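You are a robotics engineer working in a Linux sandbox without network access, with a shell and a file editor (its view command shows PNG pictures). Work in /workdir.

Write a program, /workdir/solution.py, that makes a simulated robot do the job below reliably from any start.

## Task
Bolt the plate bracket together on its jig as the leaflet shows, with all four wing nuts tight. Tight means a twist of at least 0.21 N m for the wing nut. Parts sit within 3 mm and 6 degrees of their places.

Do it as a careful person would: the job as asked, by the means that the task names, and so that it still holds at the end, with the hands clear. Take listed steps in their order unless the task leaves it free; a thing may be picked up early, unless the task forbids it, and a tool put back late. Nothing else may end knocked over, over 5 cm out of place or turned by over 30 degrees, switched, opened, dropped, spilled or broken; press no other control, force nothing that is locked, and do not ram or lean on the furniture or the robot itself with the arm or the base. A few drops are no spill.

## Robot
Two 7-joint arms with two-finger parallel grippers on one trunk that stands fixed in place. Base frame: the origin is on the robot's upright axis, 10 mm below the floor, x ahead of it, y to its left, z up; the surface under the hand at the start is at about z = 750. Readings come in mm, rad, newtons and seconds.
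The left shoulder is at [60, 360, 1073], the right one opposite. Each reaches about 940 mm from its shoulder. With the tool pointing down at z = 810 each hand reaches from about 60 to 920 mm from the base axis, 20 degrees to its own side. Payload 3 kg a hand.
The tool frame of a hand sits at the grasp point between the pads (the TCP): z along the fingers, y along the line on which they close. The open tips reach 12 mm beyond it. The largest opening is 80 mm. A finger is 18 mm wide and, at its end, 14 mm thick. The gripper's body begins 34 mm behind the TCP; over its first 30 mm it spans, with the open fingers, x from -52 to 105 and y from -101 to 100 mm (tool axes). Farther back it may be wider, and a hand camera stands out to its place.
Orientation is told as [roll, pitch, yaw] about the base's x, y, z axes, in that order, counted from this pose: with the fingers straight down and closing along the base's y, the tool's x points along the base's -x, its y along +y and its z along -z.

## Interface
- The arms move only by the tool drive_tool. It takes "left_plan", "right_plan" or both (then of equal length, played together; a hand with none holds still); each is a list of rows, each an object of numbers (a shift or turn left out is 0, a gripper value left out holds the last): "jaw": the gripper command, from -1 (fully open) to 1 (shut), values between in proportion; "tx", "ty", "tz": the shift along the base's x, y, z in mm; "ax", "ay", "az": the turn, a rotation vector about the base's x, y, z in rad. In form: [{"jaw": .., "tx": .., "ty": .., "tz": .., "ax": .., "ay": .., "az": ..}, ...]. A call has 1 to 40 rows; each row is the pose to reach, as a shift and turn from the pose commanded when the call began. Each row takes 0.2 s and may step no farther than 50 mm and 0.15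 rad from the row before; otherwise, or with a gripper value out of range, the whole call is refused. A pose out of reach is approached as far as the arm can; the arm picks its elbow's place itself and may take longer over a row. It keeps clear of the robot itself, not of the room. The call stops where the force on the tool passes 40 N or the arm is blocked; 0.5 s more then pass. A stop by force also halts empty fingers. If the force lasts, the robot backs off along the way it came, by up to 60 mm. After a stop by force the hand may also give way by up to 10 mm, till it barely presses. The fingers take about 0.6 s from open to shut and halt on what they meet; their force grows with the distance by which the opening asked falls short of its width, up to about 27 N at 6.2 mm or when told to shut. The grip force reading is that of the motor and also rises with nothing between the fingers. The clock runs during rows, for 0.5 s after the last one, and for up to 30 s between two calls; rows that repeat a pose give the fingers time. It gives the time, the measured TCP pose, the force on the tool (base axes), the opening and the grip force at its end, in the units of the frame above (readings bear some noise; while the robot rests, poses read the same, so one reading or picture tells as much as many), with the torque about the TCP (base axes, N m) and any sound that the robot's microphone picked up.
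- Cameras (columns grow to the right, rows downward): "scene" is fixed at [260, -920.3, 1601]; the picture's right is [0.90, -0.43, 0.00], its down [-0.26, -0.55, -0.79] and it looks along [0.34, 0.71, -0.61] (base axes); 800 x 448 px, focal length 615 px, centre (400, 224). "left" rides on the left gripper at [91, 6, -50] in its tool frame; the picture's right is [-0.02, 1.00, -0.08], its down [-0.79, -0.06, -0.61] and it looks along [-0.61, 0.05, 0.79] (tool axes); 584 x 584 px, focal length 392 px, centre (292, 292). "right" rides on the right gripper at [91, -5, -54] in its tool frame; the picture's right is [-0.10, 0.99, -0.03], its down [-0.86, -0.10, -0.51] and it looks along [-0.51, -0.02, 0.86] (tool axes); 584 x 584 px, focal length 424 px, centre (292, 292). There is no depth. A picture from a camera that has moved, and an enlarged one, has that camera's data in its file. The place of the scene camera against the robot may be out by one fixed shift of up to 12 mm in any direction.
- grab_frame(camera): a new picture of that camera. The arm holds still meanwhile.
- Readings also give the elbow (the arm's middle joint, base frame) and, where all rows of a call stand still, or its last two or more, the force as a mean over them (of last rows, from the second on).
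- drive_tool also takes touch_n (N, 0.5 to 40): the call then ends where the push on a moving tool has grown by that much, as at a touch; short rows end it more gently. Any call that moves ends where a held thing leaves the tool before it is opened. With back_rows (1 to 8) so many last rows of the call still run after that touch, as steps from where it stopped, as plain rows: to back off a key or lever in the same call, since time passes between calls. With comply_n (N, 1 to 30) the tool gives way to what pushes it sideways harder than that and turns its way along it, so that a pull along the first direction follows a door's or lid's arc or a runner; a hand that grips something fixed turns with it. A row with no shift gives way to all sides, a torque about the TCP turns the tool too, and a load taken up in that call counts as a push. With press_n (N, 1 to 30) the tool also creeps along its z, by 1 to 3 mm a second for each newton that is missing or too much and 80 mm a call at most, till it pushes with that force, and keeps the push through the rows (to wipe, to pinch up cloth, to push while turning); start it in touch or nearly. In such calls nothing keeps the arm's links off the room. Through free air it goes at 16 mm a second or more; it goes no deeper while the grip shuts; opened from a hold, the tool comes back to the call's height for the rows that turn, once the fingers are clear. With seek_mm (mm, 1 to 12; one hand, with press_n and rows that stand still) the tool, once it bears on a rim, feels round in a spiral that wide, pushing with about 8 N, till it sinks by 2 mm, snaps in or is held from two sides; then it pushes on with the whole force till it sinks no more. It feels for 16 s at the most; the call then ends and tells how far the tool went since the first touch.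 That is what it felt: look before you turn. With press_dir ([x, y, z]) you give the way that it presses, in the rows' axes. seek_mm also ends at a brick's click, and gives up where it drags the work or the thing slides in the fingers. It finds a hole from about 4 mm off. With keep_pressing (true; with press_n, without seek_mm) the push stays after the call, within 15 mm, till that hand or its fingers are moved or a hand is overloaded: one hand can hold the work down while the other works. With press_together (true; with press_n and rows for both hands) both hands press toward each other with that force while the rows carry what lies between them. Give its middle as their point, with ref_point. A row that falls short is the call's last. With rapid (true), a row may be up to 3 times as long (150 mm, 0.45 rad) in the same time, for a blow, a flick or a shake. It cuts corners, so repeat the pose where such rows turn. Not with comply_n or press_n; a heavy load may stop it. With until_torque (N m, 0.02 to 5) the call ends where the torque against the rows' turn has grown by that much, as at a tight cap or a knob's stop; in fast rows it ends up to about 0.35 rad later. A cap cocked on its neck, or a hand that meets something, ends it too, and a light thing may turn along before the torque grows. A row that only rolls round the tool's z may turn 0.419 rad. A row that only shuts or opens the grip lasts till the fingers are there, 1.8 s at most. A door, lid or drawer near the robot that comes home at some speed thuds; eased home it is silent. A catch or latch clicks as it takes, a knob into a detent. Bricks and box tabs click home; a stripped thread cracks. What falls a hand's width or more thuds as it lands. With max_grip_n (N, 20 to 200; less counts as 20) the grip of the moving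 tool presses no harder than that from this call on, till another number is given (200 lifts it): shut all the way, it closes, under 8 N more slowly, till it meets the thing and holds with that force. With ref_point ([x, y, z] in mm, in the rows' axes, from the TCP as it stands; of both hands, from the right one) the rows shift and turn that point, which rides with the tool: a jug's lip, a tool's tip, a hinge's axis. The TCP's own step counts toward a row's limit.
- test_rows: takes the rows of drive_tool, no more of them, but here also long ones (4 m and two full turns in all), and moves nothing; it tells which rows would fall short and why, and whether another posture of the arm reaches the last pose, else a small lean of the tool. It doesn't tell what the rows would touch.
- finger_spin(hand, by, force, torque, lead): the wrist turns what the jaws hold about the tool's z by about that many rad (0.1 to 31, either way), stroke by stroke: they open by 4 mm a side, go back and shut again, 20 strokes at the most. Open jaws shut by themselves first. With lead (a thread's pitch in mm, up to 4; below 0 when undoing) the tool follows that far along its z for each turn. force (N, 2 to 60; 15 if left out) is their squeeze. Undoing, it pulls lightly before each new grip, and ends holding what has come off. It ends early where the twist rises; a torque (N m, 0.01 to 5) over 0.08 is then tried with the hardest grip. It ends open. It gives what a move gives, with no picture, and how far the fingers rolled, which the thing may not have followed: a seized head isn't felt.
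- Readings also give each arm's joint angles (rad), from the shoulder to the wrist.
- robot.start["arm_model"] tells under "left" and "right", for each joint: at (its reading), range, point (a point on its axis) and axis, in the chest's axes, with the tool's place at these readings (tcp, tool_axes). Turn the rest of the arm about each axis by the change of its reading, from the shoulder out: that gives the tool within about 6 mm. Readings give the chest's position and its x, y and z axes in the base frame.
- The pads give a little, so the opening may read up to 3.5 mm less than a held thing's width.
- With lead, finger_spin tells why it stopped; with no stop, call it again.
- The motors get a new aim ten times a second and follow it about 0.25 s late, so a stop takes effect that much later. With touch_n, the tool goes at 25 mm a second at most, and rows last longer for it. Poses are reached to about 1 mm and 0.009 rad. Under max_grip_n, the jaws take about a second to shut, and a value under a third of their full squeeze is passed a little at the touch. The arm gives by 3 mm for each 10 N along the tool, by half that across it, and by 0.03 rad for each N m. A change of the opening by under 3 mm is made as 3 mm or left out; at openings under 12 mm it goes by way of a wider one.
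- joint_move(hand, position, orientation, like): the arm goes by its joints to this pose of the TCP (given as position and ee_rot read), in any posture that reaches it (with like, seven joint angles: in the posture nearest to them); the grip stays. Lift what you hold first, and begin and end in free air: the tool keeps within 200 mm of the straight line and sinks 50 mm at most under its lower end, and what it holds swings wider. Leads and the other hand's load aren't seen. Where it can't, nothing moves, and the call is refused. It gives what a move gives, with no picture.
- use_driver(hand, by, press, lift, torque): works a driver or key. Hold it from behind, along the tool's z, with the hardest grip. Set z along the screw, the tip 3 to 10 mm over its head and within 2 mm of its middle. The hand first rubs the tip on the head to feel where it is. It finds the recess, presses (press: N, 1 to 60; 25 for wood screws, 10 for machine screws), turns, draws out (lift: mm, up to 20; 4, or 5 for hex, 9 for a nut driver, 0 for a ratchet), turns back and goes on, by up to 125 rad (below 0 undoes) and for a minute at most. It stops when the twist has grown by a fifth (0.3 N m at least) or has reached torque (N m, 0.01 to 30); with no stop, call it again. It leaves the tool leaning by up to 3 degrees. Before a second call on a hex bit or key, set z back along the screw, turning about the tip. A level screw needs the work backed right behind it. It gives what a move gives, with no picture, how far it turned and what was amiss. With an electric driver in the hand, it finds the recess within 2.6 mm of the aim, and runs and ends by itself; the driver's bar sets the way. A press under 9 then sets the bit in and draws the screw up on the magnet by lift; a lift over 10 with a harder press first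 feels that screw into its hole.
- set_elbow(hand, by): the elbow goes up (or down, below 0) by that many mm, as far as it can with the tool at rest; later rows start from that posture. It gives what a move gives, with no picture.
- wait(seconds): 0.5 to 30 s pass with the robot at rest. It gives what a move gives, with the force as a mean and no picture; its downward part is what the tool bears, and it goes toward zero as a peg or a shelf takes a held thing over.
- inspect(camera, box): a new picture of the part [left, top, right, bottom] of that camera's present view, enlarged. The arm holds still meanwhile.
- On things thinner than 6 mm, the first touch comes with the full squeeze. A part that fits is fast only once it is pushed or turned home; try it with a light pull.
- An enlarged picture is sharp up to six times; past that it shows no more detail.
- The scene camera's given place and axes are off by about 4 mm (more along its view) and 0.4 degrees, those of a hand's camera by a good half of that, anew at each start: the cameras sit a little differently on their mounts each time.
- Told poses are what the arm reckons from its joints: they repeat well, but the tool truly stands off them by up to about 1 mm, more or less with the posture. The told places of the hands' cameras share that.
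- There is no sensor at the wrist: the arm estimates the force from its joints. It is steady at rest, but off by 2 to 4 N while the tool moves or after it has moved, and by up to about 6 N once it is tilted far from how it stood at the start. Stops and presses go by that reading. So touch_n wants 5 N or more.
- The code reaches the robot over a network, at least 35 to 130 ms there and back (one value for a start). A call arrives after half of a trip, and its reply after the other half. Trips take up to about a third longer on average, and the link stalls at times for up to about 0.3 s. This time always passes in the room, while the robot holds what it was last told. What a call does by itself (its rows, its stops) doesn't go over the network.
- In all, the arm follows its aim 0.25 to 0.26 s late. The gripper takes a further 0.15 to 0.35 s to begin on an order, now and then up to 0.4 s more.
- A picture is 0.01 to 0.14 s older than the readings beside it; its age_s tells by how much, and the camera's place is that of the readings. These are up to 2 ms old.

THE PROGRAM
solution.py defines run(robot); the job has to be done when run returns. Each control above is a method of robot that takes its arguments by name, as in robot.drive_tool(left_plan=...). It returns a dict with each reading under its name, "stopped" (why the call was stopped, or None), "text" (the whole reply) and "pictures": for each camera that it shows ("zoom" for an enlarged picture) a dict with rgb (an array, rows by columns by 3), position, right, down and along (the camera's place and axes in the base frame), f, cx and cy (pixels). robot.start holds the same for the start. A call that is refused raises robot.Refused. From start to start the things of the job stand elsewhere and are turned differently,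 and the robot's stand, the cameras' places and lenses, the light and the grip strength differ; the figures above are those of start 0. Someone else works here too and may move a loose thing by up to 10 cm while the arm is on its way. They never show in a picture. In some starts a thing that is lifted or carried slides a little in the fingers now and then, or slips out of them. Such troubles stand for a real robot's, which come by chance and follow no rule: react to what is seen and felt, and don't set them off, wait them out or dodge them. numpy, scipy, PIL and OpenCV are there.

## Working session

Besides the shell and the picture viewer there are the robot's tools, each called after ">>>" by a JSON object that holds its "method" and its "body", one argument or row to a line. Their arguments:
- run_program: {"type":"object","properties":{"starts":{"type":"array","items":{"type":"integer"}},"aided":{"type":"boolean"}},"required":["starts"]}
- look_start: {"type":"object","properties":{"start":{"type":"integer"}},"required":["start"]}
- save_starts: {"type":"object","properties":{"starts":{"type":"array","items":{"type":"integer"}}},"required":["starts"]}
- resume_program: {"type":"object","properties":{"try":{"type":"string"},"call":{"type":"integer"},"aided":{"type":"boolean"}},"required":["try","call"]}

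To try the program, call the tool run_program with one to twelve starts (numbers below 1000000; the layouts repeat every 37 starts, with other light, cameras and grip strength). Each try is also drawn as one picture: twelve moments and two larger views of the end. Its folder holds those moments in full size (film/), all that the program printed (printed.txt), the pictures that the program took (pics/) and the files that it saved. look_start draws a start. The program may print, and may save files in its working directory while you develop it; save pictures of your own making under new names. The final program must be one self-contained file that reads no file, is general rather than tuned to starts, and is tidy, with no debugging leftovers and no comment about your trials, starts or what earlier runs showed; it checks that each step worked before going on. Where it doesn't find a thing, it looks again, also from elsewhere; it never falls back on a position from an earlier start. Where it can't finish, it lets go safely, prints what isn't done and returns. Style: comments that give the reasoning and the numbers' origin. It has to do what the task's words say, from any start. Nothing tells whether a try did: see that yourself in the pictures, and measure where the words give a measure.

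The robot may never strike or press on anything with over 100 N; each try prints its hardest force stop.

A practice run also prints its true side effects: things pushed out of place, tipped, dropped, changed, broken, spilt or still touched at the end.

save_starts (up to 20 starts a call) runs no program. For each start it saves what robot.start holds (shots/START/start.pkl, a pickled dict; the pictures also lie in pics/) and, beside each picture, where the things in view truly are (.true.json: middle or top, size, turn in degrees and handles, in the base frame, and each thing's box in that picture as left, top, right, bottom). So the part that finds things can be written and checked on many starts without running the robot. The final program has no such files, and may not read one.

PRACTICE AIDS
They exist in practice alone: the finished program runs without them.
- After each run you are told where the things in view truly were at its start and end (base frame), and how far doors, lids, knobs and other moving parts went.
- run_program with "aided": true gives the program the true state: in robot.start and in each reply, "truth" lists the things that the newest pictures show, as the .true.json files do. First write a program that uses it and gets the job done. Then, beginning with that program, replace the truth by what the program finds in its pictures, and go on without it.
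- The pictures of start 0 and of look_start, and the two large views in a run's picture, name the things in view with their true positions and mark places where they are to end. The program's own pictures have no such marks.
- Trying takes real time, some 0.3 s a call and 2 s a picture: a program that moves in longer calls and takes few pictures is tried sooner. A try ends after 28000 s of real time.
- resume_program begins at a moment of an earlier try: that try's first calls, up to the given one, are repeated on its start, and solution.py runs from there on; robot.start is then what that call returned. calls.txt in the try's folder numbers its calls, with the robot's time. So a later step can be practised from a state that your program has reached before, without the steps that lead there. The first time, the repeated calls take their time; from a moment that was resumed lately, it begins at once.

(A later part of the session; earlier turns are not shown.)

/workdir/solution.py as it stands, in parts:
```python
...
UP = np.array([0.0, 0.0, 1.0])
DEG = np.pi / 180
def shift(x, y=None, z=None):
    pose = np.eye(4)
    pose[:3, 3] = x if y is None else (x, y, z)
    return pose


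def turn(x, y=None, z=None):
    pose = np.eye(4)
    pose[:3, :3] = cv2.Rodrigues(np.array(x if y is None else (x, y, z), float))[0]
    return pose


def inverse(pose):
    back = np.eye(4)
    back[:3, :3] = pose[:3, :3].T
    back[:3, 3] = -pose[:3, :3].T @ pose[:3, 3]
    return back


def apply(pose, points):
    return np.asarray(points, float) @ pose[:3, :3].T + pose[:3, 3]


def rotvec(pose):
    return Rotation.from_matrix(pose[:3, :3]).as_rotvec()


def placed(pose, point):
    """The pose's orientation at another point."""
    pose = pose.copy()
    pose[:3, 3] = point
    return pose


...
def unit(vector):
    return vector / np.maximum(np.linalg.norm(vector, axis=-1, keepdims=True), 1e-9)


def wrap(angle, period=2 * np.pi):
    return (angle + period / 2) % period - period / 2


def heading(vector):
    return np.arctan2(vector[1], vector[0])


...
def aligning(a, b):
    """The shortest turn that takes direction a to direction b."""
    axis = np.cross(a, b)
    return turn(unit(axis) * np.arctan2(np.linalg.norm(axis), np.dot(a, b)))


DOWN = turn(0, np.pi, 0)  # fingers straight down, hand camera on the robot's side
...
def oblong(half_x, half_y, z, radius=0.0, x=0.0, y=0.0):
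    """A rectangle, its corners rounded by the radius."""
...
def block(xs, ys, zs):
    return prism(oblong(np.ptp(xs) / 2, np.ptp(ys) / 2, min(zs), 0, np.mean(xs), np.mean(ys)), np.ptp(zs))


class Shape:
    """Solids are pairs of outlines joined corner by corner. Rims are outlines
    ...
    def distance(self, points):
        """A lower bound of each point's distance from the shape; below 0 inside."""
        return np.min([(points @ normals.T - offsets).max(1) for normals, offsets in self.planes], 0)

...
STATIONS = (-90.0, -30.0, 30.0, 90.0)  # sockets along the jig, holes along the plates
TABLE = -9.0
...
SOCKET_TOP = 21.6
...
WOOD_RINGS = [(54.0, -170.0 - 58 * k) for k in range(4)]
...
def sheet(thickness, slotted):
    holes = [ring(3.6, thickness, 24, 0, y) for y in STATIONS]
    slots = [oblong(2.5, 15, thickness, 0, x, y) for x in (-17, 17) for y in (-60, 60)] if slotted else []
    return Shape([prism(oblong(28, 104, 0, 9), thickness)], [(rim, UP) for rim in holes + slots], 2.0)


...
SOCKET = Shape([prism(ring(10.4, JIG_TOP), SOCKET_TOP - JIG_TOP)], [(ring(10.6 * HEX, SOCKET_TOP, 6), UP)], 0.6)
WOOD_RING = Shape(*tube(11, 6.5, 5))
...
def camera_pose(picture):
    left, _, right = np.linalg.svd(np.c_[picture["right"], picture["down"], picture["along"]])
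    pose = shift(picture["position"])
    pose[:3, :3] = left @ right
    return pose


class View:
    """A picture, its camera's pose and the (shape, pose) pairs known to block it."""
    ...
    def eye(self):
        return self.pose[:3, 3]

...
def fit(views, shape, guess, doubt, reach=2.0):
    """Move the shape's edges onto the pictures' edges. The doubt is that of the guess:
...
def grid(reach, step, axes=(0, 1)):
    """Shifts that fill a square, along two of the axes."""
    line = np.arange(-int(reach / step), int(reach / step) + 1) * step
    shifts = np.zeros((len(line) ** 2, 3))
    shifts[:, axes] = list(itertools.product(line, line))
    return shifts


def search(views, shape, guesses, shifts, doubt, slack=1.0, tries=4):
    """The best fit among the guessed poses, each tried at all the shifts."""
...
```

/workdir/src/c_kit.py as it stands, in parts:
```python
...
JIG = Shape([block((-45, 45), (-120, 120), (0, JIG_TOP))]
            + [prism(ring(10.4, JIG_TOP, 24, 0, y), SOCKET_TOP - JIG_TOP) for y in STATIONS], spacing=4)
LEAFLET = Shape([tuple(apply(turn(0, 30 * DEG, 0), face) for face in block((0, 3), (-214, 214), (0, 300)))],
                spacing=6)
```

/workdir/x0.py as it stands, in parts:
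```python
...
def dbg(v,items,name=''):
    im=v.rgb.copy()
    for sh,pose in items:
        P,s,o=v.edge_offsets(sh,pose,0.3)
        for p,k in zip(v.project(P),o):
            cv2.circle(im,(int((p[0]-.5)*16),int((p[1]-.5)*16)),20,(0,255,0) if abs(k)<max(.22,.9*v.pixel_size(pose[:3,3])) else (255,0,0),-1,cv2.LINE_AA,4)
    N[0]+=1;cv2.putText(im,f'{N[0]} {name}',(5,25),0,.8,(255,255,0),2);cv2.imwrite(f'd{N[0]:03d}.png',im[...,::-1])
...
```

View /workdir/tmp/m.png

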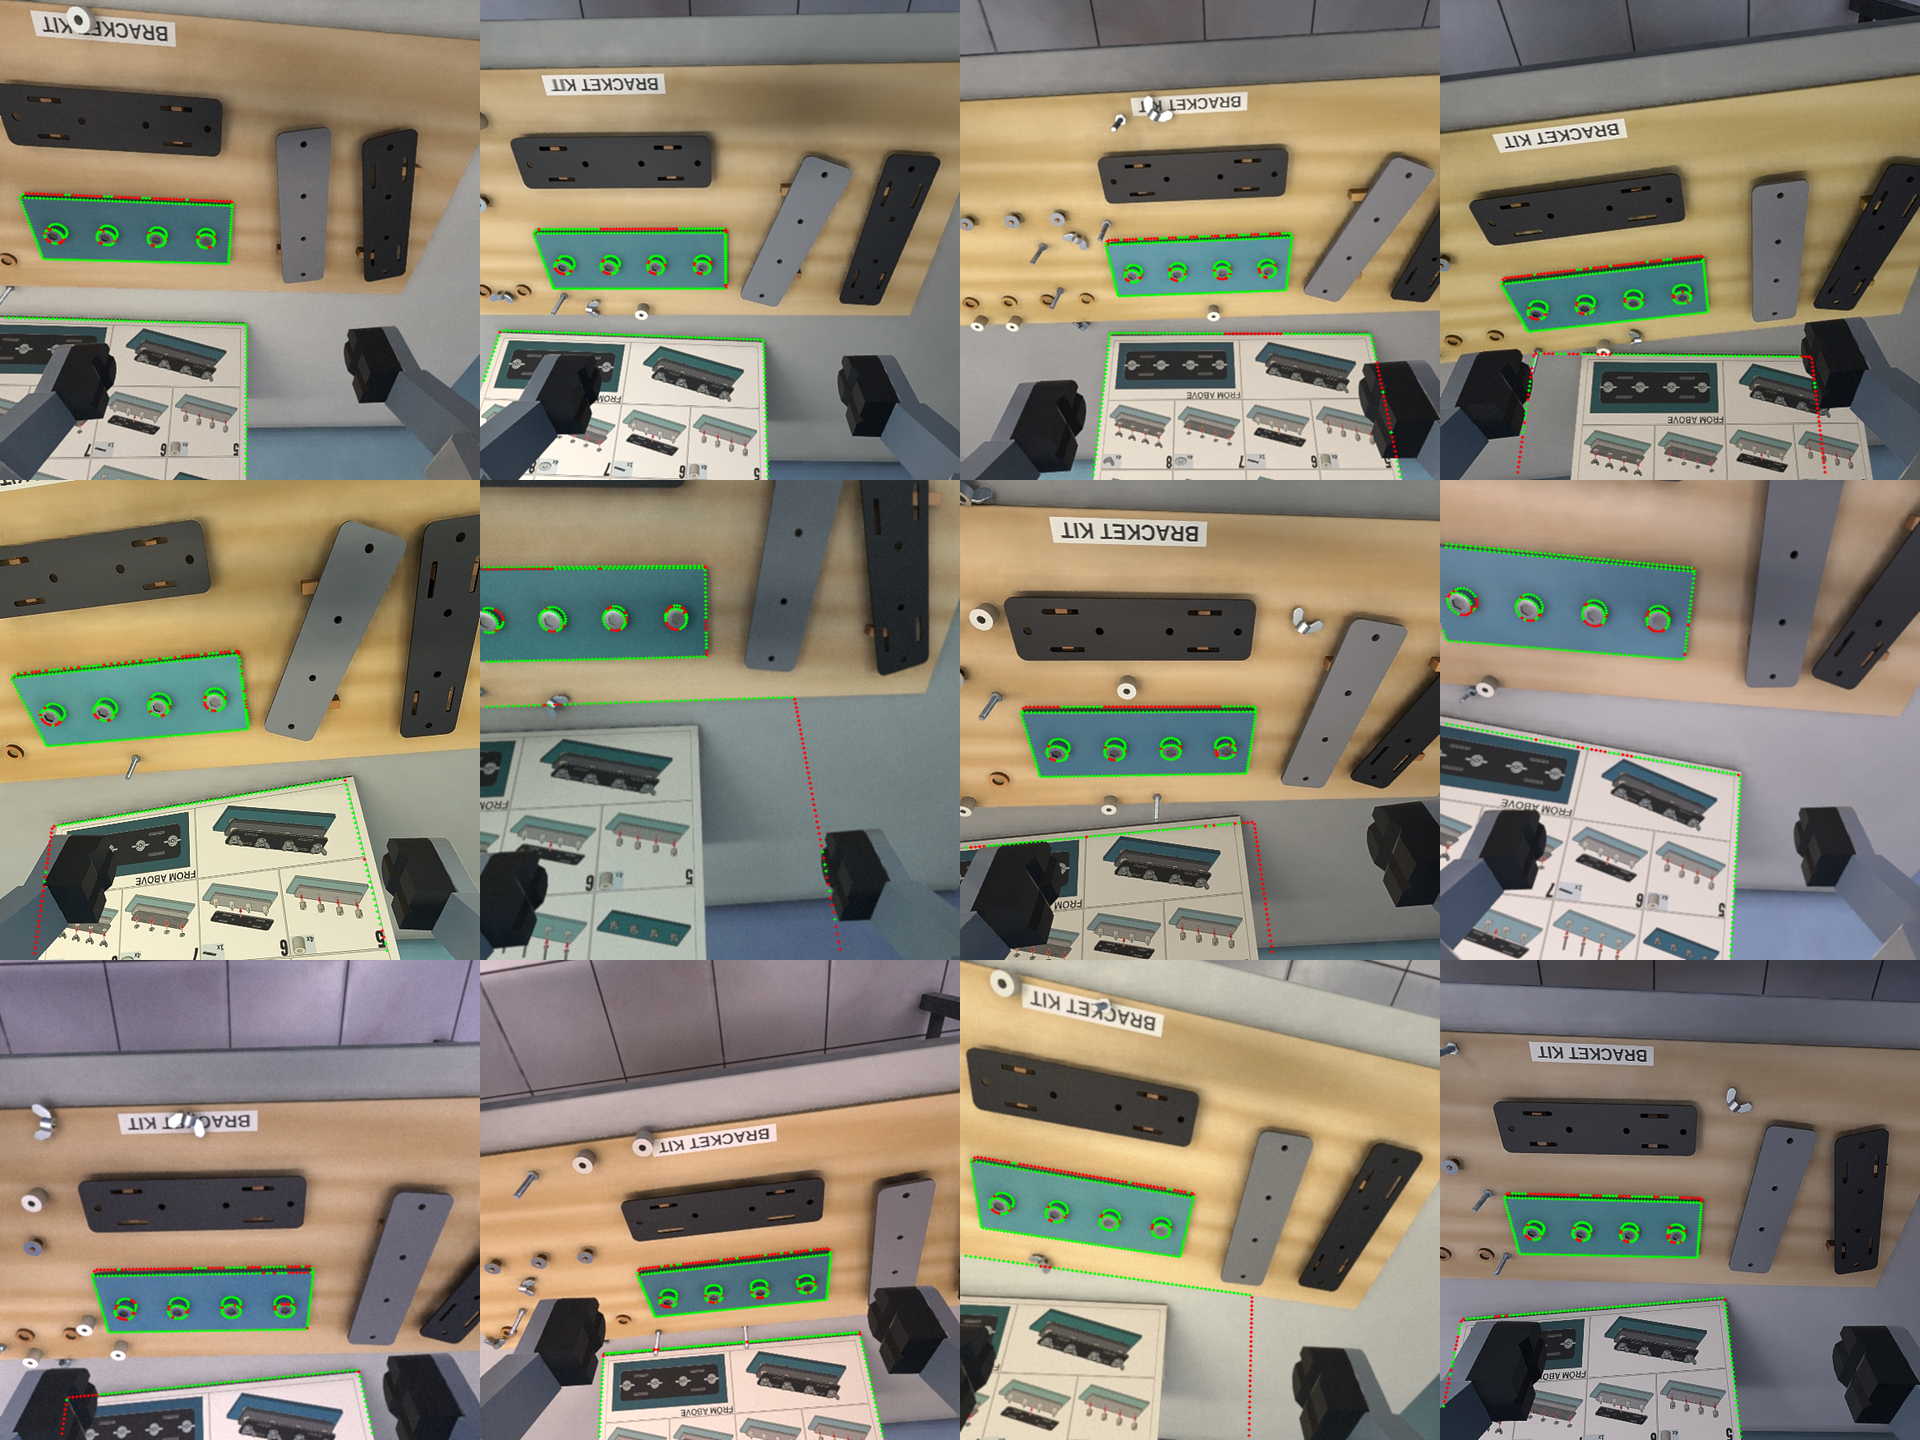

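```bash
cd /workdir && cp src/e_arm.py tmp/e_arm_old.py && cat > src/e_arm.py <<'E'
# ---------------------------------------------------------------------------
# An arm and its hand. The hand's solids follow the robot's data sheet.
# ---------------------------------------------------------------------------

def skin(solids, spacing):
    """Points that cover the faces of four-sided solids."""
    points = []
    for low, high in solids:
        counts = [int(np.ceil(np.linalg.norm(corner - low[0]) / spacing)) + 1 for corner in (low[1], low[3], high[0])]
        shares = np.array(list(itertools.product(*[np.linspace(0, 1, count) for count in counts])))
        u, v, w = shares[((shares == 0) | (shares == 1)).any(1)].T[:, :, None]
        points.append(sum(share * (face[0] + u * (face[1] - face[0]) + v * (face[3] - face[0]))
                          for share, face in ((1 - w, low), (w, high))))
    return np.vstack(points)


FINGERTIP = 12.0  # beyond the TCP
PAD = 9.0  # half a finger's width
AIM_STEP = np.array([0.8] * 3 + [0.0087] * 3)  # the smallest shifts and turns that the arm makes
FINGER = Shape([block((-PAD, PAD), (0, 14), (-6, FINGERTIP)),
                (oblong(11, 6, -36, 0, 0, 21), oblong(10, 4, -6, 0, 0, 11.5))], spacing=50)
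FINGER_SKIN = np.vstack([skin(FINGER.solids[:1], 3), skin(FINGER.solids[1:], 5)])
BODY_SKIN = np.vstack([skin([block((-31, 31), (-101, 101), (-100, -34)),  # the gripper's body
                             block((-52, -31), (-18, 18), (-85, -40)),  # its plug
                             block((72, 113), (-26, 26), (-85, -48))], 8),  # the camera
                       skin([block((-48, 48), (-48, 48), (-250, -100))], 16)])  # the wrist


@functools.lru_cache(None)
def finger_skin(opening):
    points = FINGER_SKIN + (0, opening / 2, 0)
    return np.vstack([points, points * (-1, -1, 1)])


class Arm:
    def __init__(self, robot, side):
        self.robot, self.side = robot, side
        self.read(robot.start)
        self.aim = self.pose  # the commanded pose, which the rows count from
        model = robot.start["arm_model"][side]
        self.shoulder = np.add(model["point"][0], robot.start["chest position"])
        self.roll_range = np.sort(np.array(model["range"][6]) * (1 if side == "left" else -1))
        picture = robot.start["pictures"].get(side) or robot.grab_frame(camera=side)["pictures"][side]
        self.mount = inverse(self.pose) @ camera_pose(picture)
        self.focal, self.picture_size = picture["f"], len(picture["rgb"])
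        self.correction = np.eye(4)

    def read(self, reply):
        self.pose = shift(reply[self.side + "_position"])
        self.pose[:3, :3] = Rotation.from_euler("xyz", reply[self.side + "_ee_rot"]).as_matrix() @ DOWN[:3, :3]
        self.force = np.array(reply[self.side + "_wrist_force"])
        self.torque = np.array(reply[self.side + "_torque"])
        self.width = reply[self.side + "_width"]
        self.reply = reply
        return reply["stopped"]

    def bearing(self, point):
        return heading(point - self.shoulder)

    def attitude(self, pose):
        """The tool's lean from the vertical (a rotation vector) and its roll about
        its own axis, counted from the arm's bearing as the last joint counts it."""
        lean = aligning(-UP, pose[:3, 2])
        roll = heading(-(inverse(lean) @ pose)[:3, 0]) - self.bearing(pose[:3, 3])
        return rotvec(lean), wrap(roll - self.roll_range.mean()) + self.roll_range.mean()

    def posed(self, point, lean=(0, 0, 0), roll=0.0):
        return shift(point) @ turn(lean) @ turn(0, 0, self.bearing(point) + roll) @ DOWN

    def strain(self, pose):
        """0 for a pose that the arm takes with ease, about 1 for each joint near its limit,
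        infinite beyond. The wrist lies 207 mm behind the TCP and 88 mm beside the tool's
        axis; upper arm and forearm span 719 mm. Close by, the forearm hangs steeply,
        and the wrist can't bend the tool outward past it."""
        along = pose[:3, 2]
        span = pose[:3, 3] - 207 * along - self.shoulder
        stretch = np.linalg.norm(span - 88 * unit(span - (span @ along) * along))
        roll = self.attitude(pose)[1]
        spare_roll = min(roll - self.roll_range[0], self.roll_range[1] - roll)
        outward = np.arcsin(along[:2] @ unit(span[:2]))
        if not 240 < stretch < 712 or spare_roll < 0.25 or outward > np.interp(stretch, (300, 700), (10, 50)) * DEG:
            return np.inf
        return np.interp(stretch, (240, 330, 670, 712), (1, 0, 0, 1)) + np.interp(spare_roll, (0.25, 0.8), (1, 0))

    def effort(self, pose):
        """The seconds that it takes to get to a pose."""
        return max(np.linalg.norm(pose[:3, 3] - self.aim[:3, 3]) / 200,
                   abs(self.attitude(pose)[1] - self.attitude(self.aim)[1]) / 0.7)

    def drive(self, poses, opening=None, stride=45.0, swing=0.14, rest=0, **options):
        """Go through the poses in rows of at most stride (mm) and swing (rad), then
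        stand still for so many rows. Gives why the arm was stopped, or None."""
        path = [self.aim]
        for pose in poses:
            start = path[-1]
            way, angle = pose[:3, 3] - start[:3, 3], rotvec(pose @ inverse(start))
            count = int(max(1, np.ceil(np.linalg.norm(way) / stride), np.ceil(np.linalg.norm(angle) / swing)))
            path += [placed(turn(angle * share) @ start, start[:3, 3] + way * share)
                     for share in np.arange(1, count + 1) / count]
        path = path[1:] + path[-1:] * rest
        for first in range(0, len(path), 40):
            part = path[first:first + 40]
            rows = [dict(zip(("tx", "ty", "tz", "ax", "ay", "az"),
                             np.r_[pose[:3, 3] - self.aim[:3, 3], rotvec(pose @ inverse(self.aim))].tolist()))
                    for pose in part]
            if opening is not None:
                rows[0]["jaw"] = float(1 - opening / 40)
            stopped = self.read(self.robot.drive_tool(**{self.side + "_plan": rows}, **options))
            self.aim = self.pose if stopped else part[-1]
            if stopped:
                return stopped
        return None

    def error(self, pose):
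        return np.r_[pose[:3, 3] - self.pose[:3, 3], rotvec(pose @ inverse(self.pose))]

    def settle_at(self, pose):
        """Come as near to a pose in free air as the arm's steps allow."""
        stopped = self.drive([pose], stride=12, rest=2)
        for _ in range(3):
            steps = np.trunc(self.error(pose) / AIM_STEP + 0.35 * np.sign(self.error(pose))) * AIM_STEP
            if stopped or not steps.any():
                break
            stopped = self.drive([placed(turn(steps[3:]) @ pose, pose[:3, 3] + steps[:3])], rest=2)
            self.aim = self.pose if stopped else pose
        return stopped

    def set_opening(self, opening):
        self.drive([self.aim], opening, rest=2)

    def fingers(self):
        return [(FINGER, self.pose @ turn(0, 0, angle) @ shift(0, self.width / 2, 0)) for angle in (0, np.pi)]

    def look(self, points, margin):
        """An enlarged picture of the points with a margin (mm) round them."""
        local = apply(inverse(self.pose @ self.mount @ self.correction), np.atleast_2d(points))
        pixels = self.picture_size / 2 + self.focal * local[:, :2] / local[:, 2:]
        side = np.ptp(pixels, axis=0).max() + 2 * margin * self.focal / local[:, 2].min()
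        side = int(np.clip(side, self.picture_size / 6, self.picture_size))  # sharp up to six times
        corner = np.clip((pixels.min(0) + pixels.max(0) - side) / 2, 0, self.picture_size - side).astype(int)
        reply = self.robot.inspect(camera=self.side, box=np.r_[corner, corner + side].tolist())
        return View(reply["pictures"]["zoom"], self.correction, self.fingers())


E
cat > e7.py <<'E'
CRUISE=72.
class Trouble(Exception): pass
class Job:
    def __init__(self,robot):
        self.robot=robot;self.arms=[Arm(robot,'left'),Arm(robot,'right')]
        self.board=None;self.leaflet=None
    def lowest(self,pose):
        return min(apply(pose,finger_skin(80))[:,2].min(),apply(pose,BODY_SKIN)[:,2].min())
    def aloft(self,pose):
        pose=shift(0,0,max(0,self.board[2,3]+CRUISE-self.lowest(pose)))@pose
        while LEAFLET.distance(apply(inverse(self.leaflet)@pose,np.vstack([BODY_SKIN[::3],finger_skin(80)[::9]]))).min()<15: pose=shift(0,0,10)@pose
        return pose
    def travel(self,arm,goal,opening=None):
        (l0,r0),(l1,r1)=arm.attitude(arm.aim),arm.attitude(goal);p0,p1=arm.aim[:3,3],goal[:3,3]
        n=int(1+max(np.linalg.norm(p1-p0)/42,(np.linalg.norm(np.r_[l1-l0,r1-r0+arm.bearing(p1)-arm.bearing(p0)]))/.125))
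        path=[self.aloft(arm.posed(p0+(p1-p0)*s,l0+(l1-l0)*s,r0+(r1-r0)*s)) for s in np.linspace(0,1,n+1)]
        s=arm.drive(path,opening,rest=2)
        e=arm.error(path[-1])
        print('travel',arm.side,arm.reply['time_s'],goal[:3,3],l1/DEG,round(r1,2),'err',e[:3],e[3:]/DEG,s,arm.reply[arm.side+'_joint angles'])
    def park(self,arm):
        self.travel(arm,arm.posed(np.r_[arm.shoulder[:2]*(1,1.6)+(380,0),self.board[2,3]+250]))
    def viewpoints(self,arm,point,depth,leans=(0,15,30),offs=(15,30,45)):
        b=arm.bearing(point);eye=arm.mount[:3,3]
        for lean,roll,off in itertools.product(leans,range(-180,180,30),offs):
            pose=shift(point)@turn(0,0,b)@turn(0,-lean*DEG,0)@turn(0,0,roll*DEG)@DOWN@shift((depth-eye[2])*np.tan(off*DEG)-eye[0],0,-depth)
            c=arm.strain(pose)
            if np.isfinite(c) and self.aloft(pose)[2,3]<pose[2,3]+1: yield c,pose
    def calibrate(self,arm,shape,guess):
        point=apply(guess,shape.middle)
        C=[p for c,p in self.viewpoints(arm,point,120,(-25,-10,5,20,35)) if c<.7]
        ch=[min(C,key=arm.effort)]
        def gap(p,q): return np.linalg.norm(p[:3,0]-q[:3,0])+2.5*np.linalg.norm(p[:3,2]-q[:3,2])+np.linalg.norm(apply(inverse(p),point)-apply(inverse(q),point))/200
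        for _ in range(5): ch.append(max(C,key=lambda p:min(gap(p,q) for q in ch)))
        ch.sort(key=lambda p:arm.attitude(p)[1])
        V=[];Q=[]
        for p in ch:
            self.travel(arm,p);v=arm.look(point,32)
            q,s=search([v],shape,[guess],grid(18,.8),[5,5,.1,.001,.001,.03]);dbg(v,[(shape,q)],'cal');print(q[:3,3],s)
            V.append(v);Q.append(q)
        K,P,res=calibrate(V,shape,Q);print('cal',K[:3,3],rotvec(K)*1000,P,res)
        arm.correction=K
        return P
VS={}
def keep(n,v): VS[n]=(v.rgb,v.focal,v.centre,v.pose,[p for s,p in v.screens])
def run(robot):
    t0=time.time()
    J=Job(robot);L,R=J.arms
    v=View(robot.start['pictures']['left'],screens=L.fingers())
    g=[shift(720,160,z)@turn(0,0,y*DEG) for y in range(-12,13,2) for z in (743,757)]
    J.board,su=search([v],JIG,g,grid(260,4),[8,8,4,.002,.002,.1],3,6);print('jig',J.board[:3,3],su)
    J.leaflet=J.board@shift(120,0,TABLE)
    J.park(R)
    p=apply(J.board,[-130,0,330]);J.travel(L,shift(p)@turn(0,0,heading(J.board[:,0]))@turn(0,-8*DEG,0)@DOWN)
    ov=L.look(apply(J.board,[150,0,0]),1000)
    J.board,su=search([ov],JIG,[J.board],grid(20,2),[8,8,4,.002,.002,.1],2);print('jig',J.board[:3,3],su)
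    y=min(STATIONS,key=lambda y:np.linalg.norm(apply(J.board,[0,y,0])-L.shoulder))
    P=J.calibrate(L,SOCKET,J.board@shift(0,y,0))
    ov.pose=ov.pose@L.correction;keep('ov',ov)
    J.board=shift(P-apply(J.board,[0,y,SOCKET_TOP]))@J.board
    J.board,su=fit([ov],JIG,J.board,[2,2,.05,.0005,.0005,.1],2);print('jig',J.board[:3,3],su,apply(inverse(J.board),P))
    T=[apply(J.board,[x,y,0]) for k,y in enumerate(range(350,-351,-140)) for x in (-200,-65,70)[::1 if k%2 else -1]]
    for arm in (L,R):
        if arm is R:
            J.park(L)
            x,y=WOOD_RINGS[3];P=J.calibrate(R,WOOD_RING,J.board@shift(x,y,0));print('ring',apply(inverse(J.board),P))
        for k,t in enumerate(T):
            if min(J.arms,key=lambda a:np.linalg.norm(t-a.shoulder)) is not arm: continue
            J.travel(arm,min(J.viewpoints(arm,t,240,offs=(22,)),key=lambda e:e[0]+arm.effort(e[1])*.3)[1])
            keep(k,arm.look(t,100))
    pickle.dump((J.board,VS),open('V.pkl','wb'))
    print('real',t0,time.time()-t0)
E
cat src/[a-y]_*.py x0.py e7.py > solution.py
```

```text
(no output)
```

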